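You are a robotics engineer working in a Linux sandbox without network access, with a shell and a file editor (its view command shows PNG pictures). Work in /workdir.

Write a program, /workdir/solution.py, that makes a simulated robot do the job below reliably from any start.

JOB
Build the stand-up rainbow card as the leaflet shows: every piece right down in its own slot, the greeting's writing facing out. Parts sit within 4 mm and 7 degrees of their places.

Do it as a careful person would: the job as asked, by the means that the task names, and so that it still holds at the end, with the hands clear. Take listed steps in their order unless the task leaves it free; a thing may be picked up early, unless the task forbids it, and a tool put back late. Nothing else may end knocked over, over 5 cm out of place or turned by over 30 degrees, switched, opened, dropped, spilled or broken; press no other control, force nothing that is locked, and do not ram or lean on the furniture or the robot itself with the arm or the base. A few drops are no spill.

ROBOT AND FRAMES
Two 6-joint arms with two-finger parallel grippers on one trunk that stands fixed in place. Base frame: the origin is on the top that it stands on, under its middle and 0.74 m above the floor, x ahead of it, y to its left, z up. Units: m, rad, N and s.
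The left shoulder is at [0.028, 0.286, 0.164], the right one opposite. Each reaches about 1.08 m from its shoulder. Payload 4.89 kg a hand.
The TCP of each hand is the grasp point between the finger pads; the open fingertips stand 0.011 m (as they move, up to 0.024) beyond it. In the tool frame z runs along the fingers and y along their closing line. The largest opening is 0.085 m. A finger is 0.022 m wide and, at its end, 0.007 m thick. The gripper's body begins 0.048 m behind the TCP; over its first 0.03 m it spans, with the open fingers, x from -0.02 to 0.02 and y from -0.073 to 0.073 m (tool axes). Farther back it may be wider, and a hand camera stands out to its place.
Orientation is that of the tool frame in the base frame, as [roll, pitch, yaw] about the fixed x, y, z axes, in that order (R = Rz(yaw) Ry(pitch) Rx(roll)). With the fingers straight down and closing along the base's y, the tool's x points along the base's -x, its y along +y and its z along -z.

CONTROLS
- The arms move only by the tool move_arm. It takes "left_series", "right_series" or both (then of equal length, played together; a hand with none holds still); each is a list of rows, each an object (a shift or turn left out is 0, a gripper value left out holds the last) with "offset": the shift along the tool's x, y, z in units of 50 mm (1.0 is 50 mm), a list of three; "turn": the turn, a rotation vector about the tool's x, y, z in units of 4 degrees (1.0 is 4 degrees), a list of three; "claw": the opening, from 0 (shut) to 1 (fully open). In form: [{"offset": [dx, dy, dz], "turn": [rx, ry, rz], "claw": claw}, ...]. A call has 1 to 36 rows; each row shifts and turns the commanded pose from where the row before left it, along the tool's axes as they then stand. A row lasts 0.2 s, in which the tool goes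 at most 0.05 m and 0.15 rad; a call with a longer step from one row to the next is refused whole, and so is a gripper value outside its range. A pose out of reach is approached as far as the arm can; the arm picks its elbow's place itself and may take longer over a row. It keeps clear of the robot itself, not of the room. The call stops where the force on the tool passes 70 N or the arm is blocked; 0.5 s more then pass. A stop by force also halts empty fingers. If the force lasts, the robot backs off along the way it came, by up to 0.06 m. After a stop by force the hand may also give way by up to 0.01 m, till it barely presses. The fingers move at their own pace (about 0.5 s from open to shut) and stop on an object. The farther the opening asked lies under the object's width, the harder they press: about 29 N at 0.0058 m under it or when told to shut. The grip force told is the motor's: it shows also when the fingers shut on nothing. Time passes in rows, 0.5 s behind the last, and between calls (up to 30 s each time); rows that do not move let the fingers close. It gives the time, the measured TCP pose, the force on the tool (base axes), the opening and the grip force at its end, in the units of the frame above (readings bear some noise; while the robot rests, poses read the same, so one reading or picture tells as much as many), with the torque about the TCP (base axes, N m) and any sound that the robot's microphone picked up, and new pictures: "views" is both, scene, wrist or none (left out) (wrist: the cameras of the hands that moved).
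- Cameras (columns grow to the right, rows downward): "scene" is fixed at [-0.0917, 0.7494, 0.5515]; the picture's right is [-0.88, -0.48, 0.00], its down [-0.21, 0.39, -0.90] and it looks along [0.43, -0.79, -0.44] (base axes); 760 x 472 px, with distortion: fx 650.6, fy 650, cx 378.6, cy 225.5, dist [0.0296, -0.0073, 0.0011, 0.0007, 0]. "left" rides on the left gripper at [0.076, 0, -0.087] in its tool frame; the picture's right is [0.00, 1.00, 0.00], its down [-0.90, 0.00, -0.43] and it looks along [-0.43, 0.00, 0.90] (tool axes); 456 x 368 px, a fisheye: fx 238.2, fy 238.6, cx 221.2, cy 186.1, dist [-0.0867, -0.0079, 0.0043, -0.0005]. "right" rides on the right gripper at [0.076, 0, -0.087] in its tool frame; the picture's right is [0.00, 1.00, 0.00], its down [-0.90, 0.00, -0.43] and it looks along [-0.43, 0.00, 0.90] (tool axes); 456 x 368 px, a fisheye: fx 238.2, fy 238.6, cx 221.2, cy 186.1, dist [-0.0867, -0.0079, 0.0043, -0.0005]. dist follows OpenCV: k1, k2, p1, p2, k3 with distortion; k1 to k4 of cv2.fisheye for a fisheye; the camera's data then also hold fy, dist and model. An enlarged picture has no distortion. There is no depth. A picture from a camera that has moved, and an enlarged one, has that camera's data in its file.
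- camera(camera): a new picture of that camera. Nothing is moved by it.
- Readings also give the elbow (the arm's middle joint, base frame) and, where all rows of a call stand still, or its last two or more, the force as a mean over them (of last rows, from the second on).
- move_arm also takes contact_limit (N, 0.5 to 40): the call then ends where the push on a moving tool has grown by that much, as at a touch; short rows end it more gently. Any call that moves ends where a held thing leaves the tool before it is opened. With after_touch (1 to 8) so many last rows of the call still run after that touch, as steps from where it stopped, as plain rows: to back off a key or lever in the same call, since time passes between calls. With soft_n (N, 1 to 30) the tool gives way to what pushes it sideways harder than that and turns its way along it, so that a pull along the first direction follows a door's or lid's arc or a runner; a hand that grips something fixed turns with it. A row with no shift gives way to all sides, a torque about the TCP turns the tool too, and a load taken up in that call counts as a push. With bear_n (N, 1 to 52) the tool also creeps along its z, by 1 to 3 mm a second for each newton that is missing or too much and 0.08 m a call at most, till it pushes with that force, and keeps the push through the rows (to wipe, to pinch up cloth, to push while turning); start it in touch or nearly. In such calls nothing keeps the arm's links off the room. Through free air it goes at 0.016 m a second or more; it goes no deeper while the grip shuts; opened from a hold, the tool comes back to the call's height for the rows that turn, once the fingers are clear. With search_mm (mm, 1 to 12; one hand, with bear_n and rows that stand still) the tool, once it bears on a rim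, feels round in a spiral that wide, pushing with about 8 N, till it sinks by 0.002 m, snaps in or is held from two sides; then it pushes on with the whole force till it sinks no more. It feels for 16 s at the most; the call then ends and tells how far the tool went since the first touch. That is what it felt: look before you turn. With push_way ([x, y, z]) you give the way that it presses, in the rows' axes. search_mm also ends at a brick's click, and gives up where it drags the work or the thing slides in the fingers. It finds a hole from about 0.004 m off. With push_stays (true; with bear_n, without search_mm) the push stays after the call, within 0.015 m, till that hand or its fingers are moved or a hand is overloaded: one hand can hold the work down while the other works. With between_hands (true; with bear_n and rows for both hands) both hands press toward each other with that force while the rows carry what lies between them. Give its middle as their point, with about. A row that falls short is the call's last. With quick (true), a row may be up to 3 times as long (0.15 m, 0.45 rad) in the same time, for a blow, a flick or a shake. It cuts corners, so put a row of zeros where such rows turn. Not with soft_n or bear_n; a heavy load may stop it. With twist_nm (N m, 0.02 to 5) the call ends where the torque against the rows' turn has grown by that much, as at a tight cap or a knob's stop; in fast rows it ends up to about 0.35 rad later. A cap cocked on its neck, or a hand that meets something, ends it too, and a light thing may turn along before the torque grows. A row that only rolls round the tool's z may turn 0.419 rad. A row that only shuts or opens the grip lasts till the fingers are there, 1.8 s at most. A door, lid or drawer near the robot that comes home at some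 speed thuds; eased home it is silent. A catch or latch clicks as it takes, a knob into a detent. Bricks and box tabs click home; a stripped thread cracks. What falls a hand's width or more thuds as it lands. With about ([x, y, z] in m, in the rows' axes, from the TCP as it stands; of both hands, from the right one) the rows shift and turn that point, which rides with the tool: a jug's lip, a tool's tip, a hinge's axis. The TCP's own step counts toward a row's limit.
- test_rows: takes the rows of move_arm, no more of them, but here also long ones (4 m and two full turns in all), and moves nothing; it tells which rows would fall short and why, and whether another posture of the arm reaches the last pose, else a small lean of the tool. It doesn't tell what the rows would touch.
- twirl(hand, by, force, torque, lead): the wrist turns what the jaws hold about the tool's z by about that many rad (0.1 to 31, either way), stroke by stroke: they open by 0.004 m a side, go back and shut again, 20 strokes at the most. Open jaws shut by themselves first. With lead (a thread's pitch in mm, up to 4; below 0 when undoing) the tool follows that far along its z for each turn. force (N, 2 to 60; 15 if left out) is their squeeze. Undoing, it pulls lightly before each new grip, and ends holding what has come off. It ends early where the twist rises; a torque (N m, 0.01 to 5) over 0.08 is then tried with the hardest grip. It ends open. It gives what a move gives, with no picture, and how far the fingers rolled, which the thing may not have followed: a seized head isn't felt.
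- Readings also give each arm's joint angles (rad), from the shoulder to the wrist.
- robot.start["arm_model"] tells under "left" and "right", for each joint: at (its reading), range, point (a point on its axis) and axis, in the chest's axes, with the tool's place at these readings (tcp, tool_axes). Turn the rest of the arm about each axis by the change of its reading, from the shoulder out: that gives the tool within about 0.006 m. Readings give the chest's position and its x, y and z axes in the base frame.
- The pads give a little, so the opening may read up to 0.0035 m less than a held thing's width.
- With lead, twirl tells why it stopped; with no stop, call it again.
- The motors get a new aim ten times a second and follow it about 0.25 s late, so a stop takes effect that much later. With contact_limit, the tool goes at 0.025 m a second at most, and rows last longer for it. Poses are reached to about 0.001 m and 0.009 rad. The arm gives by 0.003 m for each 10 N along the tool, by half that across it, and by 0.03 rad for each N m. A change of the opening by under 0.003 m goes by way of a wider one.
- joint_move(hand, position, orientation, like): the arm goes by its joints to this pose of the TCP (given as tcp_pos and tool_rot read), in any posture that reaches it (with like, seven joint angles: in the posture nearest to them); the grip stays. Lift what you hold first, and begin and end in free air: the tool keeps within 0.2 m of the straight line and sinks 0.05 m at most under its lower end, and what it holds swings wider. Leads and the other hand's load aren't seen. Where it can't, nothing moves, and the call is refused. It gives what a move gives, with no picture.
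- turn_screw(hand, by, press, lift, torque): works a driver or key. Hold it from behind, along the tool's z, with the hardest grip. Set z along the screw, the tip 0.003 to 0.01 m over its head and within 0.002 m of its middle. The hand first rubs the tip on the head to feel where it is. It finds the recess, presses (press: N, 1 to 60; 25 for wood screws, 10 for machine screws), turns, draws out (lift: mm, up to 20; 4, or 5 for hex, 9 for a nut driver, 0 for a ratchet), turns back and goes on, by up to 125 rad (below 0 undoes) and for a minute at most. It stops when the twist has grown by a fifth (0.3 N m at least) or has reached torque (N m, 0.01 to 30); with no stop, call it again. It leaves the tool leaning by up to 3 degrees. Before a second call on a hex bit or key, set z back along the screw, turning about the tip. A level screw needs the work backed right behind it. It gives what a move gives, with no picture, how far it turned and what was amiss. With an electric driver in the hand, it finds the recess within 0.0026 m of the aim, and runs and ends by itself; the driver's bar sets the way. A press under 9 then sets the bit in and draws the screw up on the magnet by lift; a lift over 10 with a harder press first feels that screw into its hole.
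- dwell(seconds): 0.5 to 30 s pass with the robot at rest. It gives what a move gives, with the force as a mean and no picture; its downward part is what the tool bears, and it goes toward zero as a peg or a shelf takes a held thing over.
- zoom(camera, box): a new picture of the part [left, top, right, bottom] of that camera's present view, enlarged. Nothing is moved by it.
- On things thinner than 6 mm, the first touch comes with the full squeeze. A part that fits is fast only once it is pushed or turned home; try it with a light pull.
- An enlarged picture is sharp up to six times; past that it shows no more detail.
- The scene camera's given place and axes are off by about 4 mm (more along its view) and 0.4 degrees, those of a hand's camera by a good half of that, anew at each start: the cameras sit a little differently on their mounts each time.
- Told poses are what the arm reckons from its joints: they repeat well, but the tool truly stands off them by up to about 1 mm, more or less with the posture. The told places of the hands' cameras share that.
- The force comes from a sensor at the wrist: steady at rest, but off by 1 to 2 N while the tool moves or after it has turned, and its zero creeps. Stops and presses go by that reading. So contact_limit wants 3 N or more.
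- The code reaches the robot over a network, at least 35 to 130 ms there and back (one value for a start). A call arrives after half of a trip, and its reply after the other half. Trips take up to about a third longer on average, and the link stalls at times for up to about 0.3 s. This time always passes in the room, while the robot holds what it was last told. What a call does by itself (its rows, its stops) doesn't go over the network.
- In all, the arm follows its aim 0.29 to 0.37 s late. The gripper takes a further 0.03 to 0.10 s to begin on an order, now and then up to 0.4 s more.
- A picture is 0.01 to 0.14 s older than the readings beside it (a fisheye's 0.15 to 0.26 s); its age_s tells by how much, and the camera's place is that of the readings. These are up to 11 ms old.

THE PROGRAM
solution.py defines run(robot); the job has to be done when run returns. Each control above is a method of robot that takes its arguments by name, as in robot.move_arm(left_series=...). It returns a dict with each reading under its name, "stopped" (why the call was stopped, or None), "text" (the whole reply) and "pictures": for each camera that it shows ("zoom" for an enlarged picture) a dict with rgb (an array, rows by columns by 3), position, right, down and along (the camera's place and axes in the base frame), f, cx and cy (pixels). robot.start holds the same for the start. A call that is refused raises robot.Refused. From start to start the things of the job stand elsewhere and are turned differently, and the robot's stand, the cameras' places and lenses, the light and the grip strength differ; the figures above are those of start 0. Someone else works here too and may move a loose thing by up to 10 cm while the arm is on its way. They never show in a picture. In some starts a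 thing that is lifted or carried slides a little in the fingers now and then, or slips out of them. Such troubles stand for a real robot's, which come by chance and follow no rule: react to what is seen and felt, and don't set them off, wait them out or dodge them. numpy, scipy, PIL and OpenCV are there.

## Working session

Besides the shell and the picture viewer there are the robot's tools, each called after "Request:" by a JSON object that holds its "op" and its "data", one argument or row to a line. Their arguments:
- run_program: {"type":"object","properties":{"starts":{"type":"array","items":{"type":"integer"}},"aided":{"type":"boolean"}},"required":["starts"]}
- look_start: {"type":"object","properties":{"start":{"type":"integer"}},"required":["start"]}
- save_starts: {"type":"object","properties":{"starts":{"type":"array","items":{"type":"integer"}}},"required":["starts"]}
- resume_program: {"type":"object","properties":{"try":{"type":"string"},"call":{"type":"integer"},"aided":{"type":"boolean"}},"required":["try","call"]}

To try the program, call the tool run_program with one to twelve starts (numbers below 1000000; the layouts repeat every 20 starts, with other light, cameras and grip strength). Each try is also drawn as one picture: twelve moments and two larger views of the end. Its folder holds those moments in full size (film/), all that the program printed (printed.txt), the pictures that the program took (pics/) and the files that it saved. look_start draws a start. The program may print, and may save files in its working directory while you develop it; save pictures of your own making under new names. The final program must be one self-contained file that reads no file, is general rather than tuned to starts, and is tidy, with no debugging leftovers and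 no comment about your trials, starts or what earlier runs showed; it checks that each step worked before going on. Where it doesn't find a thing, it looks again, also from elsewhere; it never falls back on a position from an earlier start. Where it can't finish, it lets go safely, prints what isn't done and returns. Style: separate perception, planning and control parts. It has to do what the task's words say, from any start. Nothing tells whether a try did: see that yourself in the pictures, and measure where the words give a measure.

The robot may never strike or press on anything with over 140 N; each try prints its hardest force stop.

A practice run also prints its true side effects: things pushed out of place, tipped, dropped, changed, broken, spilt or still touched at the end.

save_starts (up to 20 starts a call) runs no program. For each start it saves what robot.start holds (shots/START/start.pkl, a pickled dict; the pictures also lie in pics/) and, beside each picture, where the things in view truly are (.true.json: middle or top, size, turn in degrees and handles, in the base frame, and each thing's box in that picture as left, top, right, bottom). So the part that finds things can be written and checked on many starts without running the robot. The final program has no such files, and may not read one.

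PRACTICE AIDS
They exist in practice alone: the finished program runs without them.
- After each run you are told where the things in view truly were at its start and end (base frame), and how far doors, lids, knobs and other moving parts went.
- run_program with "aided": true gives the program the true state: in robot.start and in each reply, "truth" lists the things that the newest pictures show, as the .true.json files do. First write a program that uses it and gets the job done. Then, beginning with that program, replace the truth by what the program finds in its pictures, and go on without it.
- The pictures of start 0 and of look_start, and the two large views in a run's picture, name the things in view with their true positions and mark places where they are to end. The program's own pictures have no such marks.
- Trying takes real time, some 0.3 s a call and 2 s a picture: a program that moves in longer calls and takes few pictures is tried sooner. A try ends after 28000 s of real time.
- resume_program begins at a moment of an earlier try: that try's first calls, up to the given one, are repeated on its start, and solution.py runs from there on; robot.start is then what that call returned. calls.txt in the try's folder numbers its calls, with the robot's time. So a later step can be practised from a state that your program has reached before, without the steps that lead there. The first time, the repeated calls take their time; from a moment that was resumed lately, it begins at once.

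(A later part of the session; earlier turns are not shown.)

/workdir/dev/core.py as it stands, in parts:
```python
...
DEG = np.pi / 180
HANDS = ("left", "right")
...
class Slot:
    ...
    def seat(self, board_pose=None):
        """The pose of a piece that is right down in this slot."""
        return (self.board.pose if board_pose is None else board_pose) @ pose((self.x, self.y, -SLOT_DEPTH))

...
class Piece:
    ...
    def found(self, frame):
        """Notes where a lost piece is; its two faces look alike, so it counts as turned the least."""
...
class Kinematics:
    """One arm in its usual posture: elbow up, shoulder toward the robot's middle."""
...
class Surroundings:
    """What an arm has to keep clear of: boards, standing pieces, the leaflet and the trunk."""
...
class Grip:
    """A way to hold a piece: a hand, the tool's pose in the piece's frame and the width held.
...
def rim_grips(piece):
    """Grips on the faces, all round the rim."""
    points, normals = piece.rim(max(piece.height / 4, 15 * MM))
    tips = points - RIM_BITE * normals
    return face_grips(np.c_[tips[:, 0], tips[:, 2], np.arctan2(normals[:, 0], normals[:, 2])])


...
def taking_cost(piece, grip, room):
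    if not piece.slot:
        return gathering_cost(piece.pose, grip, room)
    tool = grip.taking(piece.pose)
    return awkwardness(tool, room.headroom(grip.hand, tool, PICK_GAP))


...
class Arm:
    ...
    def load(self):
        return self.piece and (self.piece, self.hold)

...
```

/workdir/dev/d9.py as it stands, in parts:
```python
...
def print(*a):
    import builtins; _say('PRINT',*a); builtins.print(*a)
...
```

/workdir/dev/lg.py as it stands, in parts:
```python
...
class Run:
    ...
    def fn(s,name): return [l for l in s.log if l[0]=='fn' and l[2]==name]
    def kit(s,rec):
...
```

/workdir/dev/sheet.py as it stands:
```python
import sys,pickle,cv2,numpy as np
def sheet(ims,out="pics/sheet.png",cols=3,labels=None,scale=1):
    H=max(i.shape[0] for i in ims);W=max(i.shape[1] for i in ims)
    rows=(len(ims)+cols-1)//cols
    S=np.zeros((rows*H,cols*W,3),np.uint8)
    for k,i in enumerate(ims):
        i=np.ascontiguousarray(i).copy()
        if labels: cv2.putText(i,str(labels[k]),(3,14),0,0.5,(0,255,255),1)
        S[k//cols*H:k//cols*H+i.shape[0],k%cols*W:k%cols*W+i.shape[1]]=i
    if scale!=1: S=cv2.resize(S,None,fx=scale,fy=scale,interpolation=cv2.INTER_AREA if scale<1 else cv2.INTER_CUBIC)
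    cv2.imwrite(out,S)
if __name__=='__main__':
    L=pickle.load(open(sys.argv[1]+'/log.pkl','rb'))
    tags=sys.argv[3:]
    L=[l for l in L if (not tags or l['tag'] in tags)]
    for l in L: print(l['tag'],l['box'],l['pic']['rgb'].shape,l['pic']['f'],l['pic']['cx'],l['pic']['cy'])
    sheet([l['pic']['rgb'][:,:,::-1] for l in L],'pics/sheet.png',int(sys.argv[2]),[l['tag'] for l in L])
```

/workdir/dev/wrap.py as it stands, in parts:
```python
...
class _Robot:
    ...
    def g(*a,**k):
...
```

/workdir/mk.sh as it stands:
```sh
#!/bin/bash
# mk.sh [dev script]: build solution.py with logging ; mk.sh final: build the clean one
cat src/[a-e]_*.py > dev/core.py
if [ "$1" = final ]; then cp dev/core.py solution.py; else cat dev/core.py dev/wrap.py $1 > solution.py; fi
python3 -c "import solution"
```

Request:
{"op": "resume_program", "data": {
  "try": "048_start40359",
  "call": 77
}}

```text
start 40359: the program crashed; ended at 356 s after 122 calls; force stops 0; side effects: none; picture: runs/051_start40359/film.png
truly, at the start (base frame, m): slotted card base middle [0.314, 0.105, 0.01], turned 56.0 degrees; greeting banner middle [0.255, -0.145, 0.024], turned -91.0 degrees; paper cloud middle [0.307, -0.099, 0.03], turned -91.0 degrees; paper cloud middle [0.306, -0.192, 0.03], turned -91.0 degrees; purple rainbow arch middle [0.238, 0.36, 0.034], turned -90.0 degrees; blue rainbow arch middle [0.272, 0.36, 0.04], turned -90.0 degrees; green rainbow arch middle [0.306, 0.36, 0.046], turned -90.0 degrees; yellow rainbow arch middle [0.34, 0.36, 0.052], turned -90.0 degrees; orange rainbow arch middle [0.374, 0.36, 0.058], turned -90.0 degrees; red rainbow arch middle [0.408, 0.36, 0.064], turned -90.0 degrees; pink paper balloon middle [0.364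, -0.104, 0.071], turned -91.0 degrees; teal paper balloon middle [0.361, -0.188, 0.083], turned -91.0 degrees; purple paper balloon middle [0.421, -0.187, 0.086], turned -91.0 degrees; paper sun middle [0.423, -0.107, 0.083], turned -91.0 degrees; sky panel middle [0.441, 0.36, 0.09], turned -90.0 degrees; wide drying rack middle [0.34, 0.36, 0.01], turned -90.0 degrees
truly, at the end (base frame, m): slotted card base middle [0.314, 0.105, 0.01], turned 56.0 degrees; greeting banner middle [0.366, 0.069, 0.024], turned 56.0 degrees; paper cloud middle [0.316, 0.02, 0.03], turned -124.0 degrees; paper cloud middle [0.297, -0.208, 0.03], turned -97.0 degrees; purple rainbow arch middle [0.238, 0.36, 0.034], turned -90.0 degrees; blue rainbow arch middle [0.272, 0.36, 0.04], turned -90.0 degrees; green rainbow arch middle [0.306, 0.36, 0.046], turned -90.0 degrees; yellow rainbow arch middle [0.34, 0.36, 0.052], turned -90.0 degrees; orange rainbow arch middle [0.374, 0.36, 0.058], turned -90.0 degrees; red rainbow arch middle [0.408, 0.36, 0.064], turned -90.0 degrees; pink paper balloon middle [0.365, -0.126, 0.071], turned -97.0 degrees; teal paper balloon middle [0.352, -0.21, 0.083], turned -97.0 degrees; purple paper balloon middle [0.412, -0.215, 0.086], turned -97.0 degrees; paper sun middle [0.425, -0.136, 0.083], turned -97.0 degrees; sky panel middle [0.441, 0.36, 0.09], turned -90.0 degrees; narrow drying rack middle [0.335, -0.165, 0.01], turned -97.0 degrees
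ok
```

Request:
{"op": "resume_program", "data": {
  "try": "048_start44363",
  "call": 114
}}

```text
start 44363: the program crashed; ended at 446 s after 132 calls; force stops 0; side effects: none; picture: runs/052_start44363/film.png
truly, at the start (base frame, m): slotted card base middle [0.195, 0.027, 0.01], turned 72.0 degrees; greeting banner middle [0.206, -0.204, 0.024], turned -93.0 degrees; paper cloud middle [0.261, -0.16, 0.03], turned -93.0 degrees; paper cloud middle [0.256, -0.253, 0.03], turned -93.0 degrees; purple rainbow arch middle [0.188, 0.335, 0.034], turned -95.0 degrees; blue rainbow arch middle [0.222, 0.332, 0.04], turned -95.0 degrees; green rainbow arch middle [0.256, 0.329, 0.046], turned -95.0 degrees; yellow rainbow arch middle [0.29, 0.326, 0.052], turned -95.0 degrees; orange rainbow arch middle [0.324, 0.323, 0.058], turned -95.0 degrees; red rainbow arch middle [0.358, 0.32, 0.064], turned -95.0 degrees; pink paper balloon middle [0.317, -0.167, 0.071], turned -93.0 degrees; teal paper balloon middle [0.311, -0.251, 0.083], turned -93.0 degrees; purple paper balloon middle [0.371, -0.253, 0.086], turned -93.0 degrees; paper sun middle [0.376, -0.173, 0.083], turned -93.0 degrees; sky panel middle [0.39, 0.317, 0.09], turned -95.0 degrees; rainbow card leaflet middle [0.54, 0.074, 0.133], turned -89.0 degrees
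truly, at the end (base frame, m): slotted card base middle [0.195, 0.027, 0.01], turned 72.0 degrees; greeting banner middle [0.255, 0.007, 0.024], turned 72.0 degrees; paper cloud middle [0.221, -0.054, 0.03], turned 72.0 degrees; paper cloud middle [0.263, 0.078, 0.03], turned 72.0 degrees; purple rainbow arch middle [0.188, 0.335, 0.034], turned -95.0 degrees; blue rainbow arch middle [0.222, 0.332, 0.04], turned -95.0 degrees; green rainbow arch middle [0.256, 0.329, 0.046], turned -95.0 degrees; yellow rainbow arch middle [0.29, 0.326, 0.052], turned -95.0 degrees; orange rainbow arch middle [0.324, 0.323, 0.058], turned -95.0 degrees; red rainbow arch middle [0.358, 0.32, 0.064], turned -95.0 degrees; pink paper balloon middle [0.318, -0.167, 0.071], turned -93.0 degrees; teal paper balloon middle [0.315, -0.251, 0.083], turned -93.0 degrees; purple paper balloon middle [0.375, -0.253, 0.086], turned -93.0 degrees; paper sun middle [0.378, -0.173, 0.083], turned -93.0 degrees; sky panel middle [0.39, 0.317, 0.09], turned -95.0 degrees; wide drying rack middle [0.29, 0.326, 0.01], turned -95.0 degrees
The right cloud: it slipped out of the fingers.
ok
```

```bash
cd /workdir; for r in 051_start40359 052_start44363; do grep "fit_board narrow\|locate_board narrow" runs/$r/trace.txt | sed -n '3p;$p' | cut -c1-130;  grep "locate_board narrow" runs/$r/trace.txt | head -2 | cut -c1-130; grep "> \(find_fallen\|pick\|place\|hand_over\|secure\|press\)\|! \|locate_loose\|choose_grip\|insert" runs/$r/trace.txt | cut -c1-150; done; grep "locate_board narrow\|fit_board narrow" runs/048_start40359/trace.txt | cut -c1-120 | awk 'NR%4==0' | tail -8
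```

```text
[9 138.7]   fit_board narrow rack -> ([  338.03  -145.08    18.2      3.51     7.55 -1589.54], 0.9478) cpu 0.0
[60 223.0]   fit_board narrow rack -> ([  339.86  -146.22    18.89     0.03     0.07 -1585.64], 1.0000) cpu 0.0
[9 138.7]   locate_board narrow rack -> [  338.03  -145.07    18.2      3.5      7.63 -1589.48] cpu 0.5
[37 190.5] > find_fallen  left cloud
[56 213.0]   locate_loose left cloud -> [  452.7    -61.73    14.31 -1581.73    83.63  2652.71] cpu 4.3
[66 233.2]   locate_loose left cloud -> [  451.47   -61.62    13.93   -41.99 -1061.26   -44.85] cpu 4.4
[69 241.8]   choose_grip left cloud -> (Grip(left x17 side-1.0 lean-36 w3 z55 s0.6), False) cpu 0.9
[69 241.8] > pick  left cloud Grip(left x17 side-1.0 lean-36 w3 z55 s0.6)
[76 259.7] > hand_over  left
[86 282.2] > secure  right
[91 290.2] > hand_over  right
[106 323.0] > place  left card base
[119 351.8]   insert -> -0.0001 cpu 0.0
[9 219.2]   fit_board narrow rack -> ([  294.77  -207.83    20.91     2.83    -5.84 -1624.65], 1.0000) cpu 0.0
[79 342.3]   fit_board narrow rack -> ([  292.55  -208.55    19.2      0.51    -0.8  -1624.25], 0.9859) cpu 0.0
[9 219.2]   locate_board narrow rack -> [  294.77  -207.83    20.92     2.81    -5.99 -1624.62] cpu 0.6
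[37 270.9] > find_fallen  right cloud
[56 292.8]   locate_loose right cloud -> [  270.38    47.39    40.17 -1526.23  1770.88    28.76] cpu 5.1
[59 305.9]   choose_grip right cloud -> (Grip(right x-36 side1.0 lean57 w3 z16 s0.0), False) cpu 2.8
[59 305.9] > pick  right cloud Grip(right x-36 side1.0 lean57 w3 z16 s0.0)
[66 320.5] > hand_over  right
[70 331.0] ! hand_over Trouble('it slipped out of the fingers')
[70 331.0] > find_fallen  right cloud
[90 359.4]   locate_loose right cloud -> [ 396.56   -7.42    1.5    30.29 2207.62 2207.62] cpu 1.7
[91 359.4]   choose_grip right cloud -> (Grip(left x0 side1.0 lean90 w34 z3 s0.0), False) cpu 3.8
[91 359.4] > pick  right cloud Grip(left x0 side1.0 lean90 w34 z3 s0.0)
[99 385.0] > hand_over  left
[110 407.9] > secure  right
[115 413.1] > place  right card base
[129 442.5]   insert -> -0.0006 cpu 0.0grep: runs/048_start40359/trace.txt: No such file or directory
```

```bash
cd /workdir && awk -F'[][ ]' '$2>=60 && $2<=80' runs/051_start40359/trace.txt | grep -v overlap | cut -c1-190; ls runs/051_start40359/film
```

```text
[60 223.0]   fit_board narrow rack -> ([  339.86  -146.23    18.89     0.03     0.07 -1585.64], 1.0000) cpu 0.0
[60 223.0]   fit_board narrow rack -> ([  339.86  -146.22    18.89     0.03     0.07 -1585.64], 1.0000) cpu 0.0
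[62 228.1]    move r 20  [ 511.  -141.4  249.7] F [0.14, -2.6, -2.96] gap 0.012 0.1 
[65 233.2]    move r 20  [321.3 -88.3 249.6] F [-0.34, -8.26, -8.51] gap 0.012 0.1 
[66 233.2]   locate_loose left cloud -> [  451.47   -61.62    13.93   -41.99 -1061.26   -44.85] cpu 4.4
[68 241.8]    move r 12  [ 438.8 -350.3  419.9] F [-0.1, -3.9, -5.4] gap 0.012 0.1 
[69 241.8]   choose_grip left cloud -> (Grip(left x17 side-1.0 lean-36 w3 z55 s0.6), False) cpu 0.9
[69 241.8] > pick  left cloud Grip(left x17 side-1.0 lean-36 w3 z55 s0.6)
[71 249.6]    move l 33  [403.7 -27.5  77.7] F [1.16, -0.26, 1.76] gap 0.0224 0.0 
[72 252.0]    move l 8 4 [413.1 -44.5  56.9] F [-0.1, 0.3, 0.3] gap 0.0224 0.1 
[73 254.2]    move l 7 4 [414.3 -48.1  51.8] F [-0.21, -0.12, 0.15] gap 0.0224 0.2 
[74 255.7]    move l 3  [414.3 -48.1  51.8] F [-0.05, 0.25, 0.4] gap 0.0032 24.4 
[75 257.9]    move l 7 8 [414.5 -48.3  76.3] F [0.0, 0.1, -0.4] gap 0.0032 24.9 
[76 259.7]    move l 3 4 [421.2 -41.2  76.6] F [-0.5, 0.0, -0.3] gap 0.0032 25.0 
[76 259.7]   pick left cloud -> left cpu 0.4
[76 259.7] > hand_over  left
[78 266.6]    move r 27  [ 361.2 -167.3  443.5] F [5.23, -0.45, -0.7] gap 0.0308 0.0 
[80 272.1]    move l 23  [359.8  31.6 395. ] F [-0.16, 0.13, 2.3] gap 0.0032 25.5 
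00_132s.png
01_148s.png
02_160s.png
03_181s.png
04_195s.png
05_223s.png
06_239s.png
07_267s.png
08_282s.png
09_316s.png
10_336s.png
11_356s.png
```

```bash
cd /workdir && python3 - <<'E'
import cv2,glob,numpy as np
f=sorted(glob.glob('runs/051_start40359/film/*.png'))[5:11]
im=[cv2.imread(x) for x in f];print(im[0].shape)
im=[cv2.resize(i,(420,261),interpolation=cv2.INTER_AREA) for i in im]
cv2.imwrite('dev/m.png',np.vstack([np.hstack(im[:3]),np.hstack(im[3:])]))
E
```

```text
(400, 640, 3)
```

View /workdir/dev/m.png

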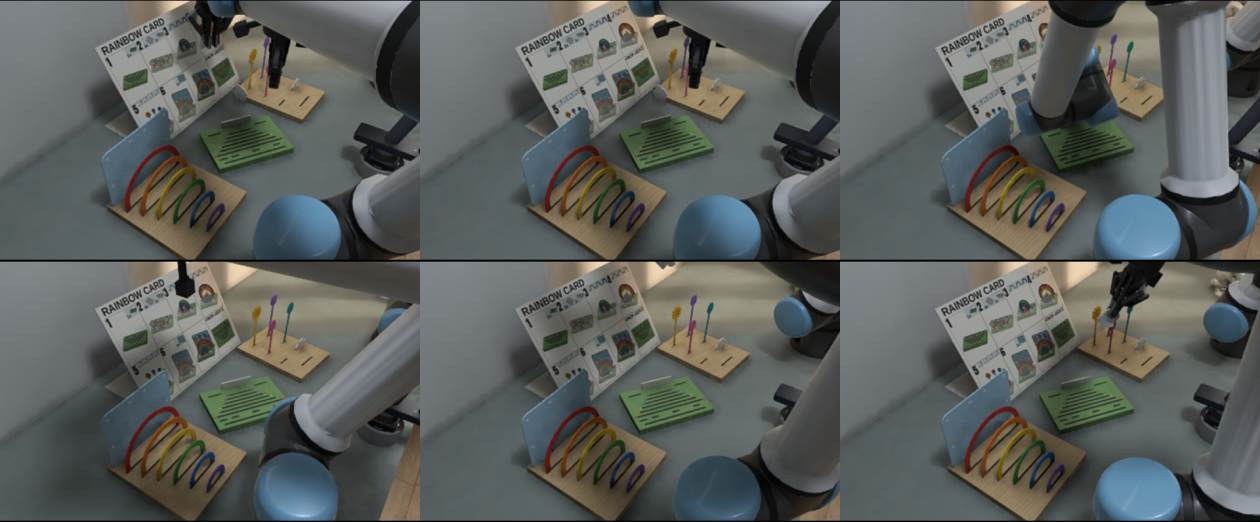

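```bash
cd /workdir && cat dev/t_snag.py; cat > dev/t_sl.py <<'E'
from lg import *
r=Run('51:40359');l=r.fn('locate_loose')[-1];K=r.kit(l[3][2]);p=K.pieces[1];p.last_known=p.goal.seat();p.found(l[5])
st=pickle.load(open(glob.glob('shots/*/start.pkl')[0],'rb'))
M={h:Kinematics(st['arm_model'][h],np.array(st['chest position'])) for h in HANDS};room=Surroundings(K,M,p)
for s in (0,10,15,20,25,35):
    c=sorted(taking_cost(p,Grip(g.hand,g.on_piece,slant=k*s*DEG),room) for g in rim_grips(p) for k in (1,-1));print(s,np.round(c[:5],1))
E
python3 dev/t_sl.py
```

```text
from lg import *
from plan_test import R
import final_032 as old, time
def fm(g): return f'{g.hand[0]} w{g.width*1e3:.0f} x{g.on_piece[0,3]*1e3:.0f} z{g.on_piece[2,3]*1e3:.0f} s{g.slant:.1f} p{getattr(g,"play",.014)*1e3:.0f}'
def one(d):
    out=[]
    r=Run(d[5:8]+':'+d.split('start')[1])
    for l in r.fn('locate_loose'):
        if l[5] is None: continue
        res=[]
        for M in (old,core):
            b=M.Builder(R(int(d.split('start')[1])%20));K=b.kit
            for p,w in zip(K.pieces,l[3][2][1]): p.slot=w and getattr(p,w)
            for bd,f in zip(K.boards,l[3][2][2]): bd.pose=f
            K.leaflet=pose(np.mean([apply(k.pose,(0,k.size[1]/2,-BOARD_HEIGHT)) for k in K.racks],axis=0)+(.04,0,0))
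            p=[p for p in K.pieces if p.name==l[3][1][1]][0];p.lose(l[3][1][2]);p.found(l[5])
            if p.slot: break
            room=b.room(p);t=time.time();g=(M.direct_grips(p,room,'right') or M.relay_grips(p,room) or [None])[0]
            res.append((g and fm(g),round(time.time()-t,1)))
        if res: out.append((res[0][0]==res[1][0],d[5:],l[1],p.name,res))
    return out
if __name__=='__main__':
    from multiprocessing import Pool
    ds=[d for d in sorted(glob.glob('runs/02[6-9]_*')+glob.glob('runs/0[3-9]*')) if os.path.exists(d+'/log.pkl')]
    o=sum(Pool(4).map(one,ds),[]);print(len(o),'max t',max(x[4][1][1] for x in o))
    for x in o:
        if not x[0]: print(*x[1:])
0 [inf inf inf inf inf]
10 [inf inf inf inf inf]
15 [inf inf inf inf inf]
20 [inf inf inf inf inf]
25 [7.2 7.2 7.2 7.2 9.4]
35 [10.2 10.2 10.2 10.2 12.3]
```

```bash
cd /workdir && ./mk.sh final && awk 'length>120' solution.py; grep -n "open(\|pickle\|truth\|imwrite\|_say\|TODO" solution.py; python3 -m pyflakes solution.py 2>&1 | head -3; wc -l solution.py; cp solution.py dev/final_053.py; cp -r src src_053
```

```text
python3.13: No module named pyflakes
2045 solution.py
```

Request:
{"op": "run_program", "data": {
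  "starts": [47366,48367,49368,50370,51372,52373,53374,54375,55376,56377,57379,58383]
}}

```text
start 47366: the program ran to its end; ended at 640 s after 398 calls; force stops 0; side effects: none; picture: runs/053_start47366/film.png
truly, at the start (base frame, m): slotted card base middle [0.303, 0.061, 0.01], turned -34.0 degrees; greeting banner middle [0.256, -0.185, 0.024], turned -93.0 degrees; paper cloud middle [0.31, -0.141, 0.03], turned -93.0 degrees; paper cloud middle [0.305, -0.235, 0.03], turned -93.0 degrees; purple rainbow arch middle [0.245, 0.367, 0.034], turned -96.0 degrees; blue rainbow arch middle [0.279, 0.364, 0.04], turned -96.0 degrees; green rainbow arch middle [0.313, 0.36, 0.046], turned -96.0 degrees; yellow rainbow arch middle [0.347, 0.357, 0.052], turned -96.0 degrees; orange rainbow arch middle [0.38, 0.353, 0.058], turned -96.0 degrees; red rainbow arch middle [0.414, 0.35, 0.064], turned -96.0 degrees; pink paper balloon middle [0.366, -0.148, 0.071], turned -93.0 degrees; teal paper balloon middle [0.361, -0.232, 0.083], turned -93.0 degrees; purple paper balloon middle [0.421, -0.232, 0.086], turned -93.0 degrees; paper sun middle [0.425, -0.153, 0.083], turned -93.0 degrees; sky panel middle [0.447, 0.347, 0.09], turned -96.0 degrees; rainbow card leaflet middle [0.601, 0.049, 0.133], turned -93.0 degrees
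truly, at the end (base frame, m): slotted card base middle [0.301, 0.058, 0.01], turned -35.0 degrees; greeting banner middle [0.266, 0.006, 0.024], turned -35.0 degrees; paper cloud middle [0.217, 0.057, 0.03], turned -35.0 degrees; paper cloud middle [0.331, -0.022, 0.03], turned -35.0 degrees; purple rainbow arch middle [0.282, 0.029, 0.034], turned -35.0 degrees; blue rainbow arch middle [0.289, 0.04, 0.04], turned -35.0 degrees; green rainbow arch middle [0.296, 0.05, 0.046], turned -35.0 degrees; yellow rainbow arch middle [0.304, 0.061, 0.052], turned -35.0 degrees; orange rainbow arch middle [0.311, 0.071, 0.058], turned -35.0 degrees; red rainbow arch middle [0.319, 0.083, 0.064], turned -35.0 degrees; pink paper balloon middle [0.395, 0.048, 0.071], turned -35.0 degrees; teal paper balloon middle [0.368, 0.066, 0.083], turned -35.0 degrees; purple paper balloon middle [0.32, 0.1, 0.086], turned -35.0 degrees; paper sun middle [0.271, 0.133, 0.083], turned -35.0 degrees; sky panel middle [0.335, 0.107, 0.09], turned -35.0 degrees; wide drying rack middle [0.347, 0.357, 0.01], turned -96.0 degrees
The card is built.

start 48367: the program ran to its end; ended at 23 s after 16 calls; force stops 0; side effects: none; picture: runs/053_start48367/film.png
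truly, at the start (base frame, m): slotted card base middle [0.28, -0.114, 0.01], turned -23.0 degrees; greeting banner middle [0.262, -0.357, 0.024], turned -82.0 degrees; paper cloud middle [0.307, -0.303, 0.03], turned -82.0 degrees; paper cloud middle [0.32, -0.396, 0.03], turned -82.0 degrees; purple rainbow arch middle [0.24, 0.147, 0.034], turned -83.0 degrees; blue rainbow arch middle [0.273, 0.151, 0.04], turned -83.0 degrees; green rainbow arch middle [0.307, 0.155, 0.046], turned -83.0 degrees; yellow rainbow arch middle [0.341, 0.16, 0.052], turned -83.0 degrees; orange rainbow arch middle [0.375, 0.164, 0.058], turned -83.0 degrees; red rainbow arch middle [0.408, 0.169, 0.064], turned -83.0 degrees; pink paper balloon middle [0.364, -0.3, 0.071], turned -82.0 degrees; teal paper balloon middle [0.375, -0.383, 0.083], turned -82.0 degrees; purple paper balloon middle [0.434, -0.372, 0.086], turned -82.0 degrees; paper sun middle [0.422, -0.293, 0.083], turned -82.0 degrees; sky panel middle [0.441, 0.173, 0.09], turned -83.0 degrees; rainbow card leaflet middle [0.607, -0.089, 0.133], turned -90.0 degrees
truly, at the end (base frame, m): slotted card base middle [0.28, -0.114, 0.01], turned -23.0 degrees; greeting banner middle [0.262, -0.357, 0.024], turned -82.0 degrees; paper cloud middle [0.307, -0.303, 0.03], turned -82.0 degrees; paper cloud middle [0.32, -0.396, 0.03], turned -82.0 degrees; purple rainbow arch middle [0.24, 0.147, 0.034], turned -83.0 degrees; blue rainbow arch middle [0.273, 0.151, 0.04], turned -83.0 degrees; green rainbow arch middle [0.307, 0.155, 0.046], turned -83.0 degrees; yellow rainbow arch middle [0.341, 0.16, 0.052], turned -83.0 degrees; orange rainbow arch middle [0.375, 0.164, 0.058], turned -83.0 degrees; red rainbow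 arch middle [0.408, 0.169, 0.064], turned -83.0 degrees; pink paper balloon middle [0.364, -0.3, 0.071], turned -82.0 degrees; teal paper balloon middle [0.375, -0.383, 0.083], turned -82.0 degrees; purple paper balloon middle [0.434, -0.372, 0.086], turned -82.0 degrees; paper sun middle [0.422, -0.293, 0.083], turned -82.0 degrees; sky panel middle [0.441, 0.173, 0.09], turned -83.0 degrees; narrow drying rack middle [0.346, -0.345, 0.01], turned -82.0 degrees
Stopped: not found: narrow rack. Not done: greeting banner, left cloud, right cloud, purple arch, blue arch, green arch, yellow arch, orange arch, red arch, sun, purple balloon, teal balloon, pink balloon, sky panel.

start 49368: the program ran to its end; ended at 794 s after 444 calls; force stops 0; side effects: none; picture: runs/053_start49368/film.png
truly, at the start (base frame, m): slotted card base middle [0.257, -0.111, 0.01], turned -158.0 degrees; greeting banner middle [0.255, -0.345, 0.024], turned -90.0 degrees; paper cloud middle [0.307, -0.298, 0.03], turned -90.0 degrees; paper cloud middle [0.307, -0.392, 0.03], turned -90.0 degrees; purple rainbow arch middle [0.243, 0.119, 0.034], turned -82.0 degrees; blue rainbow arch middle [0.277, 0.124, 0.04], turned -82.0 degrees; green rainbow arch middle [0.31, 0.129, 0.046], turned -82.0 degrees; yellow rainbow arch middle [0.344, 0.134, 0.052], turned -82.0 degrees; orange rainbow arch middle [0.378, 0.139, 0.058], turned -82.0 degrees; red rainbow arch middle [0.411, 0.144, 0.064], turned -82.0 degrees; pink paper balloon middle [0.364, -0.303, 0.071], turned -90.0 degrees; teal paper balloon middle [0.363, -0.387, 0.083], turned -90.0 degrees; purple paper balloon middle [0.423, -0.385, 0.086], turned -90.0 degrees; paper sun middle [0.423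, -0.305, 0.083], turned -90.0 degrees; sky panel middle [0.444, 0.149, 0.09], turned -82.0 degrees; narrow drying rack middle [0.34, -0.345, 0.01], turned -90.0 degrees
truly, at the end (base frame, m): slotted card base middle [0.258, -0.109, 0.01], turned -158.0 degrees; greeting banner middle [0.235, -0.051, 0.024], turned -158.0 degrees; paper cloud middle [0.304, -0.038, 0.03], turned -158.0 degrees; paper cloud middle [0.177, -0.09, 0.03], turned -158.0 degrees; purple rainbow arch middle [0.245, -0.077, 0.034], turned -158.0 degrees; blue rainbow arch middle [0.251, -0.089, 0.04], turned -158.0 degrees; green rainbow arch middle [0.255, -0.101, 0.046], turned -158.0 degrees; yellow rainbow arch middle [0.26, -0.113, 0.052], turned -158.0 degrees; orange rainbow arch middle [0.265, -0.125, 0.058], turned -158.0 degrees; red rainbow arch middle [0.27, -0.138, 0.064], turned -158.0 degrees; pink paper balloon middle [0.199, -0.182, 0.071], turned -158.0 degrees; teal paper balloon middle [0.229, -0.17, 0.083], turned -158.0 degrees; purple paper balloon middle [0.283, -0.148, 0.086], turned -158.0 degrees; paper sun middle [0.339, -0.127, 0.083], turned -158.0 degrees; sky panel middle [0.281, -0.167, 0.09], turned -158.0 degrees; narrow drying rack middle [0.341, -0.345, 0.01], turned -90.0 degrees
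The card is built.

start 50370: the program ran to its end; ended at 725 s after 432 calls; force stops 0; side effects: none; picture: runs/053_start50370/film.png
truly, at the start (base frame, m): slotted card base middle [0.191, -0.044, 0.01], turned -159.0 degrees; greeting banner middle [0.261, -0.304, 0.024], turned -92.0 degrees; paper cloud middle [0.315, -0.259, 0.03], turned -92.0 degrees; paper cloud middle [0.311, -0.353, 0.03], turned -92.0 degrees; purple rainbow arch middle [0.241, 0.246, 0.034], turned -96.0 degrees; blue rainbow arch middle [0.275, 0.242, 0.04], turned -96.0 degrees; green rainbow arch middle [0.308, 0.239, 0.046], turned -96.0 degrees; yellow rainbow arch middle [0.342, 0.235, 0.052], turned -96.0 degrees; orange rainbow arch middle [0.376, 0.232, 0.058], turned -96.0 degrees; red rainbow arch middle [0.41, 0.228, 0.064], turned -96.0 degrees; pink paper balloon middle [0.371, -0.266, 0.071], turned -92.0 degrees; teal paper balloon middle [0.367, -0.35, 0.083], turned -92.0 degrees; purple paper balloon middle [0.427, -0.35, 0.086], turned -92.0 degrees; paper sun middle [0.43, -0.27, 0.083], turned -92.0 degrees; sky panel middle [0.442, 0.225, 0.09], turned -96.0 degrees; rainbow card leaflet middle [0.598, -0.038, 0.133], turned -94.0 degrees
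truly, at the end (base frame, m): slotted card base middle [0.189, -0.042, 0.01], turned -158.0 degrees; greeting banner middle [0.166, 0.017, 0.024], turned -158.0 degrees; paper cloud middle [0.235, 0.029, 0.03], turned -158.0 degrees; paper cloud middle [0.107, -0.022, 0.03], turned -158.0 degrees; purple rainbow arch middle [0.176, -0.01, 0.034], turned -158.0 degrees; blue rainbow arch middle [0.181, -0.022, 0.04], turned -158.0 degrees; green rainbow arch middle [0.186, -0.034, 0.046], turned -158.0 degrees; yellow rainbow arch middle [0.191, -0.046, 0.052], turned -158.0 degrees; orange rainbow arch middle [0.196, -0.057, 0.058], turned -158.0 degrees; red rainbow arch middle [0.201, -0.071, 0.064], turned -158.0 degrees; pink paper balloon middle [0.129, -0.115, 0.071], turned -158.0 degrees; teal paper balloon middle [0.16, -0.102, 0.083], turned -158.0 degrees; purple paper balloon middle [0.213, -0.079, 0.086], turned -158.0 degrees; paper sun middle [0.269, -0.057, 0.083], turned -158.0 degrees; sky panel middle [0.212, -0.098, 0.09], turned -158.0 degrees; narrow drying rack middle [0.346, -0.307, 0.01], turned -92.0 degrees
The purple arch: it slipped out of the fingers.
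The card is built.

start 51372: the program ran to its end; ended at 746 s after 416 calls; force stops 0; side effects: none; picture: runs/053_start51372/film.png
truly, at the start (base frame, m): slotted card base middle [0.157, -0.007, 0.01], turned 96.0 degrees; greeting banner middle [0.205, -0.244, 0.024], turned -89.0 degrees; paper cloud middle [0.256, -0.196, 0.03], turned -89.0 degrees; paper cloud middle [0.258, -0.29, 0.03], turned -89.0 degrees; purple rainbow arch middle [0.196, 0.257, 0.034], turned -86.0 degrees; blue rainbow arch middle [0.23, 0.259, 0.04], turned -86.0 degrees; green rainbow arch middle [0.264, 0.262, 0.046], turned -86.0 degrees; yellow rainbow arch middle [0.298, 0.265, 0.052], turned -86.0 degrees; orange rainbow arch middle [0.331, 0.267, 0.058], turned -86.0 degrees; red rainbow arch middle [0.365, 0.27, 0.064], turned -86.0 degrees; pink paper balloon middle [0.313, -0.2, 0.071], turned -89.0 degrees; teal paper balloon middle [0.314, -0.284, 0.083], turned -89.0 degrees; purple paper balloon middle [0.373, -0.28, 0.086], turned -89.0 degrees; paper sun middle [0.372, -0.2, 0.083], turned -89.0 degrees; sky panel middle [0.398, 0.272, 0.09], turned -86.0 degrees; rainbow card leaflet middle [0.543, -0.046, 0.133], turned -91.0 degrees
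truly, at the end (base frame, m): slotted card base middle [0.159, -0.008, 0.01], turned 96.0 degrees; greeting banner middle [0.221, -0.001, 0.024], turned 96.0 degrees; paper cloud middle [0.215, -0.072, 0.03], turned 96.0 degrees; paper cloud middle [0.2, 0.066, 0.03], turned 96.0 degrees; purple rainbow arch middle [0.193, -0.004, 0.034], turned 96.0 degrees; blue rainbow arch middle [0.181, -0.005, 0.04], turned 96.0 degrees; green rainbow arch middle [0.168, -0.007, 0.046], turned 96.0 degrees; yellow rainbow arch middle [0.155, -0.009, 0.052], turned 96.0 degrees; orange rainbow arch middle [0.141, -0.01, 0.058], turned 96.0 degrees; red rainbow arch middle [0.128, -0.011, 0.064], turned 96.0 degrees; pink paper balloon middle [0.105, 0.07, 0.071], turned 96.0 degrees; teal paper balloon middle [0.108, 0.037, 0.083], turned 96.0 degrees; purple paper balloon middle [0.115, -0.02, 0.086], turned 96.0 degrees; paper sun middle [0.121, -0.08, 0.083], turned 96.0 degrees; sky panel middle [0.099, -0.014, 0.09], turned 96.0 degrees; wide drying rack middle [0.298, 0.265, 0.01], turned -86.0 degrees
The card is built.

start 52373: the program ran to its end; ended at 723 s after 418 calls; force stops 0; side effects: none; picture: runs/053_start52373/film.png
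truly, at the start (base frame, m): slotted card base middle [0.242, 0.069, 0.01], turned -41.0 degrees; greeting banner middle [0.27, -0.196, 0.024], turned -88.0 degrees; paper cloud middle [0.32, -0.147, 0.03], turned -88.0 degrees; paper cloud middle [0.323, -0.241, 0.03], turned -88.0 degrees; purple rainbow arch middle [0.245, 0.314, 0.034], turned -89.0 degrees; blue rainbow arch middle [0.279, 0.314, 0.04], turned -89.0 degrees; green rainbow arch middle [0.313, 0.315, 0.046], turned -89.0 degrees; yellow rainbow arch middle [0.347, 0.315, 0.052], turned -89.0 degrees; orange rainbow arch middle [0.381, 0.316, 0.058], turned -89.0 degrees; red rainbow arch middle [0.415, 0.316, 0.064], turned -89.0 degrees; pink paper balloon middle [0.377, -0.15, 0.071], turned -88.0 degrees; teal paper balloon middle [0.379, -0.234, 0.083], turned -88.0 degrees; purple paper balloon middle [0.438, -0.229, 0.086], turned -88.0 degrees; paper sun middle [0.435, -0.15, 0.083], turned -88.0 degrees; sky panel middle [0.448, 0.317, 0.09], turned -89.0 degrees; rainbow card leaflet middle [0.591, 0.03, 0.133], turned -90.0 degrees
truly, at the end (base frame, m): slotted card base middle [0.241, 0.068, 0.01], turned -41.0 degrees; greeting banner middle [0.2, 0.02, 0.024], turned -41.0 degrees; paper cloud middle [0.157, 0.076, 0.03], turned -41.0 degrees; paper cloud middle [0.261, -0.014, 0.03], turned -41.0 degrees; purple rainbow arch middle [0.219, 0.041, 0.034], turned -41.0 degrees; blue rainbow arch middle [0.227, 0.051, 0.04], turned -41.0 degrees; green rainbow arch middle [0.236, 0.061, 0.046], turned -41.0 degrees; yellow rainbow arch middle [0.244, 0.071, 0.052], turned -41.0 degrees; orange rainbow arch middle [0.252, 0.08, 0.058], turned -41.0 degrees; red rainbow arch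 middle [0.262, 0.091, 0.064], turned -41.0 degrees; pink paper balloon middle [0.333, 0.047, 0.071], turned -41.0 degrees; teal paper balloon middle [0.308, 0.068, 0.083], turned -41.0 degrees; purple paper balloon middle [0.265, 0.107, 0.086], turned -41.0 degrees; paper sun middle [0.22, 0.146, 0.083], turned -41.0 degrees; sky panel middle [0.281, 0.113, 0.09], turned -41.0 degrees; wide drying rack middle [0.347, 0.315, 0.01], turned -89.0 degrees
The card is built.

start 53374: the program ran to its end; ended at 794 s after 440 calls; force stops 0; side effects: none; picture: runs/053_start53374/film.png
truly, at the start (base frame, m): slotted card base middle [0.207, -0.06, 0.01], turned -28.0 degrees; greeting banner middle [0.209, -0.321, 0.024], turned -84.0 degrees; paper cloud middle [0.256, -0.268, 0.03], turned -84.0 degrees; paper cloud middle [0.266, -0.362, 0.03], turned -84.0 degrees; purple rainbow arch middle [0.195, 0.21, 0.034], turned -84.0 degrees; blue rainbow arch middle [0.229, 0.214, 0.04], turned -84.0 degrees; green rainbow arch middle [0.263, 0.217, 0.046], turned -84.0 degrees; yellow rainbow arch middle [0.297, 0.221, 0.052], turned -84.0 degrees; orange rainbow arch middle [0.331, 0.224, 0.058], turned -84.0 degrees; red rainbow arch middle [0.364, 0.228, 0.064], turned -84.0 degrees; pink paper balloon middle [0.313, -0.267, 0.071], turned -84.0 degrees; teal paper balloon middle [0.32, -0.351, 0.083], turned -84.0 degrees; purple paper balloon middle [0.38, -0.342, 0.086], turned -84.0 degrees; paper sun middle [0.371, -0.263, 0.083], turned -84.0 degrees; sky panel middle [0.397, 0.231, 0.09], turned -84.0 degrees; rainbow card leaflet middle [0.55, -0.023, 0.133], turned -86.0 degrees
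truly, at the end (base frame, m): slotted card base middle [0.205, -0.062, 0.01], turned -29.0 degrees; greeting banner middle [0.174, -0.117, 0.024], turned -29.0 degrees; paper cloud middle [0.121, -0.071, 0.03], turned -29.0 degrees; paper cloud middle [0.241, -0.139, 0.03], turned -29.0 degrees; purple rainbow arch middle [0.188, -0.093, 0.034], turned -29.0 degrees; blue rainbow arch middle [0.195, -0.082, 0.04], turned -29.0 degrees; green rainbow arch middle [0.201, -0.07, 0.046], turned -29.0 degrees; yellow rainbow arch middle [0.207, -0.06, 0.052], turned -29.0 degrees; orange rainbow arch middle [0.215, -0.047, 0.058], turned -29.0 degrees; red rainbow arch middle [0.22, -0.036, 0.064], turned -29.0 degrees; pink paper balloon middle [0.3, -0.064, 0.071], turned -29.0 degrees; teal paper balloon middle [0.271, -0.048, 0.083], turned -29.0 degrees; purple paper balloon middle [0.221, -0.018, 0.086], turned -29.0 degrees; paper sun middle [0.168, 0.01, 0.083], turned -29.0 degrees; sky panel middle [0.235, -0.01, 0.09], turned -29.0 degrees; narrow drying rack middle [0.295, -0.311, 0.01], turned -84.0 degrees
The card is built.

start 54375: the program ran to its end; ended at 691 s after 407 calls; force stops 0; side effects: none; picture: runs/053_start54375/film.png
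truly, at the start (base frame, m): slotted card base middle [0.148, 0.212, 0.01], turned -136.0 degrees; greeting banner middle [0.255, -0.045, 0.024], turned -90.0 degrees; paper cloud middle [0.307, 0.002, 0.03], turned -90.0 degrees; paper cloud middle [0.307, -0.092, 0.03], turned -90.0 degrees; purple rainbow arch middle [0.238, 0.46, 0.034], turned -90.0 degrees; blue rainbow arch middle [0.272, 0.46, 0.04], turned -90.0 degrees; green rainbow arch middle [0.306, 0.46, 0.046], turned -90.0 degrees; yellow rainbow arch middle [0.34, 0.46, 0.052], turned -90.0 degrees; orange rainbow arch middle [0.374, 0.46, 0.058], turned -90.0 degrees; red rainbow arch middle [0.408, 0.46, 0.064], turned -90.0 degrees; pink paper balloon middle [0.364, -0.003, 0.071], turned -90.0 degrees; teal paper balloon middle [0.363, -0.087, 0.083], turned -90.0 degrees; purple paper balloon middle [0.422, -0.085, 0.086], turned -90.0 degrees; paper sun middle [0.422, -0.005, 0.083], turned -90.0 degrees; sky panel middle [0.441, 0.46, 0.09], turned -90.0 degrees; narrow drying rack middle [0.34, -0.045, 0.01], turned -90.0 degrees
truly, at the end (base frame, m): slotted card base middle [0.146, 0.214, 0.01], turned -135.0 degrees; greeting banner middle [0.101, 0.259, 0.024], turned -135.0 degrees; paper cloud middle [0.16, 0.298, 0.03], turned -135.0 degrees; paper cloud middle [0.063, 0.2, 0.03], turned -135.0 degrees; purple rainbow arch middle [0.121, 0.239, 0.034], turned -135.0 degrees; blue rainbow arch middle [0.131, 0.23, 0.04], turned -135.0 degrees; green rainbow arch middle [0.14, 0.221, 0.046], turned -135.0 degrees; yellow rainbow arch middle [0.148, 0.212, 0.052], turned -135.0 degrees; orange rainbow arch middle [0.158, 0.202, 0.058], turned -135.0 degrees; red rainbow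 arch middle [0.168, 0.192, 0.064], turned -135.0 degrees; pink paper balloon middle [0.119, 0.124, 0.071], turned -135.0 degrees; teal paper balloon middle [0.142, 0.147, 0.083], turned -135.0 degrees; purple paper balloon middle [0.184, 0.188, 0.086], turned -135.0 degrees; paper sun middle [0.226, 0.231, 0.083], turned -135.0 degrees; sky panel middle [0.189, 0.172, 0.09], turned -135.0 degrees; rainbow card leaflet middle [0.584, 0.191, 0.133], turned -88.0 degrees
The orange arch: the hand does not get over it.
The card is built.

start 55376: the program ran to its end; ended at 811 s after 464 calls; force stops 0; side effects: none; picture: runs/053_start55376/film.png
truly, at the start (base frame, m): slotted card base middle [0.311, -0.032, 0.01], turned 4.0 degrees; greeting banner middle [0.266, -0.262, 0.024], turned -87.0 degrees; paper cloud middle [0.316, -0.213, 0.03], turned -87.0 degrees; paper cloud middle [0.32, -0.307, 0.03], turned -87.0 degrees; purple rainbow arch middle [0.238, 0.238, 0.034], turned -88.0 degrees; blue rainbow arch middle [0.272, 0.239, 0.04], turned -88.0 degrees; green rainbow arch middle [0.306, 0.24, 0.046], turned -88.0 degrees; yellow rainbow arch middle [0.34, 0.241, 0.052], turned -88.0 degrees; orange rainbow arch middle [0.374, 0.242, 0.058], turned -88.0 degrees; red rainbow arch middle [0.408, 0.243, 0.064], turned -88.0 degrees; pink paper balloon middle [0.373, -0.215, 0.071], turned -87.0 degrees; teal paper balloon middle [0.375, -0.299, 0.083], turned -87.0 degrees; purple paper balloon middle [0.435, -0.294, 0.086], turned -87.0 degrees; paper sun middle [0.431, -0.214, 0.083], turned -87.0 degrees; sky panel middle [0.441, 0.244, 0.09], turned -88.0 degrees; rainbow card leaflet middle [0.602, 0.074, 0.133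], turned -87.0 degrees
truly, at the end (base frame, m): slotted card base middle [0.311, -0.035, 0.01], turned 3.0 degrees; greeting banner middle [0.314, -0.098, 0.024], turned 3.0 degrees; paper cloud middle [0.244, -0.088, 0.03], turned 3.0 degrees; paper cloud middle [0.382, -0.081, 0.03], turned 3.0 degrees; purple rainbow arch middle [0.312, -0.07, 0.034], turned 3.0 degrees; blue rainbow arch middle [0.312, -0.057, 0.04], turned 3.0 degrees; green rainbow arch middle [0.311, -0.044, 0.046], turned 3.0 degrees; yellow rainbow arch middle [0.311, -0.031, 0.052], turned 3.0 degrees; orange rainbow arch middle [0.31, -0.017, 0.058], turned 3.0 degrees; red rainbow arch middle [0.309, -0.004, 0.064], turned 3.0 degrees; pink paper balloon middle [0.392, 0.014, 0.071], turned 3.0 degrees; teal paper balloon middle [0.358, 0.012, 0.083], turned 3.0 degrees; purple paper balloon middle [0.3, 0.009, 0.086], turned 3.0 degrees; paper sun middle [0.241, 0.005, 0.083], turned 3.0 degrees; sky panel middle [0.307, 0.025, 0.09], turned 3.0 degrees; narrow drying rack middle [0.351, -0.258, 0.01], turned -87.0 degrees
The yellow arch: it slipped out of the fingers.
The card is built.

start 56377: the program ran to its end; ended at 894 s after 487 calls; force stops 0; side effects: none; picture: runs/053_start56377/film.png
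truly, at the start (base frame, m): slotted card base middle [0.204, -0.005, 0.01], turned 81.0 degrees; greeting banner middle [0.26, -0.252, 0.024], turned -90.0 degrees; paper cloud middle [0.312, -0.205, 0.03], turned -90.0 degrees; paper cloud middle [0.312, -0.299, 0.03], turned -90.0 degrees; purple rainbow arch middle [0.238, 0.263, 0.034], turned -87.0 degrees; blue rainbow arch middle [0.272, 0.265, 0.04], turned -87.0 degrees; green rainbow arch middle [0.306, 0.267, 0.046], turned -87.0 degrees; yellow rainbow arch middle [0.34, 0.268, 0.052], turned -87.0 degrees; orange rainbow arch middle [0.374, 0.27, 0.058], turned -87.0 degrees; red rainbow arch middle [0.408, 0.272, 0.064], turned -87.0 degrees; pink paper balloon middle [0.368, -0.21, 0.071], turned -90.0 degrees; teal paper balloon middle [0.367, -0.294, 0.083], turned -90.0 degrees; purple paper balloon middle [0.427, -0.292, 0.086], turned -90.0 degrees; paper sun middle [0.427, -0.212, 0.083], turned -90.0 degrees; sky panel middle [0.44, 0.274, 0.09], turned -87.0 degrees; rainbow card leaflet middle [0.589, -0.055, 0.133], turned -86.0 degrees
truly, at the end (base frame, m): slotted card base middle [0.204, -0.005, 0.01], turned 81.0 degrees; greeting banner middle [0.267, -0.015, 0.024], turned 81.0 degrees; paper cloud middle [0.242, -0.081, 0.03], turned 81.0 degrees; paper cloud middle [0.264, 0.055, 0.03], turned 81.0 degrees; purple rainbow arch middle [0.239, -0.011, 0.034], turned 81.0 degrees; blue rainbow arch middle [0.226, -0.008, 0.04], turned 81.0 degrees; green rainbow arch middle [0.213, -0.006, 0.046], turned 81.0 degrees; yellow rainbow arch middle [0.201, -0.004, 0.052], turned 81.0 degrees; orange rainbow arch middle [0.187, -0.001, 0.058], turned 81.0 degrees; red rainbow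 arch middle [0.175, 0.0, 0.064], turned 81.0 degrees; pink paper balloon middle [0.173, 0.084, 0.071], turned 81.0 degrees; teal paper balloon middle [0.17, 0.052, 0.083], turned 81.0 degrees; purple paper balloon middle [0.157, -0.005, 0.086], turned 81.0 degrees; paper sun middle [0.149, -0.065, 0.083], turned 81.0 degrees; sky panel middle [0.145, 0.005, 0.09], turned 81.0 degrees; wide drying rack middle [0.34, 0.269, 0.01], turned -87.0 degrees
The greeting banner: it slipped out of the fingers.
The card is built.

start 57379: the program ran to its end; ended at 744 s after 406 calls; force stops 0; side effects: none; picture: runs/053_start57379/film.png
truly, at the start (base frame, m): slotted card base middle [0.314, 0.105, 0.01], turned 56.0 degrees; greeting banner middle [0.255, -0.145, 0.024], turned -91.0 degrees; paper cloud middle [0.307, -0.099, 0.03], turned -91.0 degrees; paper cloud middle [0.306, -0.192, 0.03], turned -91.0 degrees; purple rainbow arch middle [0.238, 0.36, 0.034], turned -90.0 degrees; blue rainbow arch middle [0.272, 0.36, 0.04], turned -90.0 degrees; green rainbow arch middle [0.306, 0.36, 0.046], turned -90.0 degrees; yellow rainbow arch middle [0.34, 0.36, 0.052], turned -90.0 degrees; orange rainbow arch middle [0.374, 0.36, 0.058], turned -90.0 degrees; red rainbow arch middle [0.408, 0.36, 0.064], turned -90.0 degrees; pink paper balloon middle [0.364, -0.104, 0.071], turned -91.0 degrees; teal paper balloon middle [0.361, -0.188, 0.083], turned -91.0 degrees; purple paper balloon middle [0.421, -0.187, 0.086], turned -91.0 degrees; paper sun middle [0.423, -0.107, 0.083], turned -91.0 degrees; sky panel middle [0.441, 0.36, 0.09], turned -90.0 degrees; rainbow card leaflet middle [0.579, 0.062, 0.133], turned -92.0 degrees
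truly, at the end (base frame, m): slotted card base middle [0.317, 0.103, 0.01], turned 58.0 degrees; greeting banner middle [0.37, 0.069, 0.024], turned 58.0 degrees; paper cloud middle [0.322, 0.019, 0.03], turned 58.0 degrees; paper cloud middle [0.395, 0.134, 0.03], turned 58.0 degrees; purple rainbow arch middle [0.347, 0.084, 0.034], turned 58.0 degrees; blue rainbow arch middle [0.336, 0.091, 0.04], turned 58.0 degrees; green rainbow arch middle [0.325, 0.098, 0.046], turned 58.0 degrees; yellow rainbow arch middle [0.314, 0.105, 0.052], turned 58.0 degrees; orange rainbow arch middle [0.303, 0.112, 0.058], turned 58.0 degrees; red rainbow arch middle [0.291, 0.12, 0.064], turned 58.0 degrees; pink paper balloon middle [0.324, 0.197, 0.071], turned 58.0 degrees; teal paper balloon middle [0.306, 0.169, 0.083], turned 58.0 degrees; purple paper balloon middle [0.275, 0.12, 0.086], turned 58.0 degrees; paper sun middle [0.243, 0.07, 0.083], turned 58.0 degrees; sky panel middle [0.267, 0.135, 0.09], turned 58.0 degrees; wide drying rack middle [0.34, 0.36, 0.01], turned -90.0 degrees
The card is built.

start 58383: the program ran to its end; ended at 788 s after 418 calls; force stops 0; side effects: none; picture: runs/053_start58383/film.png
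truly, at the start (base frame, m): slotted card base middle [0.195, 0.027, 0.01], turned 72.0 degrees; greeting banner middle [0.206, -0.204, 0.024], turned -93.0 degrees; paper cloud middle [0.261, -0.16, 0.03], turned -93.0 degrees; paper cloud middle [0.256, -0.253, 0.03], turned -93.0 degrees; purple rainbow arch middle [0.188, 0.335, 0.034], turned -95.0 degrees; blue rainbow arch middle [0.222, 0.332, 0.04], turned -95.0 degrees; green rainbow arch middle [0.256, 0.329, 0.046], turned -95.0 degrees; yellow rainbow arch middle [0.29, 0.326, 0.052], turned -95.0 degrees; orange rainbow arch middle [0.324, 0.323, 0.058], turned -95.0 degrees; red rainbow arch middle [0.358, 0.32, 0.064], turned -95.0 degrees; pink paper balloon middle [0.317, -0.167, 0.071], turned -93.0 degrees; teal paper balloon middle [0.311, -0.251, 0.083], turned -93.0 degrees; purple paper balloon middle [0.371, -0.253, 0.086], turned -93.0 degrees; paper sun middle [0.376, -0.173, 0.083], turned -93.0 degrees; sky panel middle [0.39, 0.317, 0.09], turned -95.0 degrees; rainbow card leaflet middle [0.54, 0.074, 0.133], turned -89.0 degrees
truly, at the end (base frame, m): slotted card base middle [0.197, 0.026, 0.01], turned 73.0 degrees; greeting banner middle [0.257, 0.008, 0.024], turned 73.0 degrees; paper cloud middle [0.224, -0.054, 0.03], turned 73.0 degrees; paper cloud middle [0.264, 0.078, 0.03], turned 73.0 degrees; purple rainbow arch middle [0.231, 0.016, 0.034], turned 73.0 degrees; blue rainbow arch middle [0.218, 0.02, 0.04], turned 73.0 degrees; green rainbow arch middle [0.206, 0.024, 0.046], turned 73.0 degrees; yellow rainbow arch middle [0.193, 0.027, 0.052], turned 73.0 degrees; orange rainbow arch middle [0.182, 0.031, 0.058], turned 73.0 degrees; red rainbow arch middle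 [0.169, 0.035, 0.064], turned 73.0 degrees; pink paper balloon middle [0.179, 0.119, 0.071], turned 73.0 degrees; teal paper balloon middle [0.169, 0.087, 0.083], turned 73.0 degrees; purple paper balloon middle [0.152, 0.031, 0.086], turned 73.0 degrees; paper sun middle [0.133, -0.025, 0.083], turned 73.0 degrees; sky panel middle [0.14, 0.044, 0.09], turned 73.0 degrees; wide drying rack middle [0.289, 0.326, 0.01], turned -95.0 degrees
The card is built.
```

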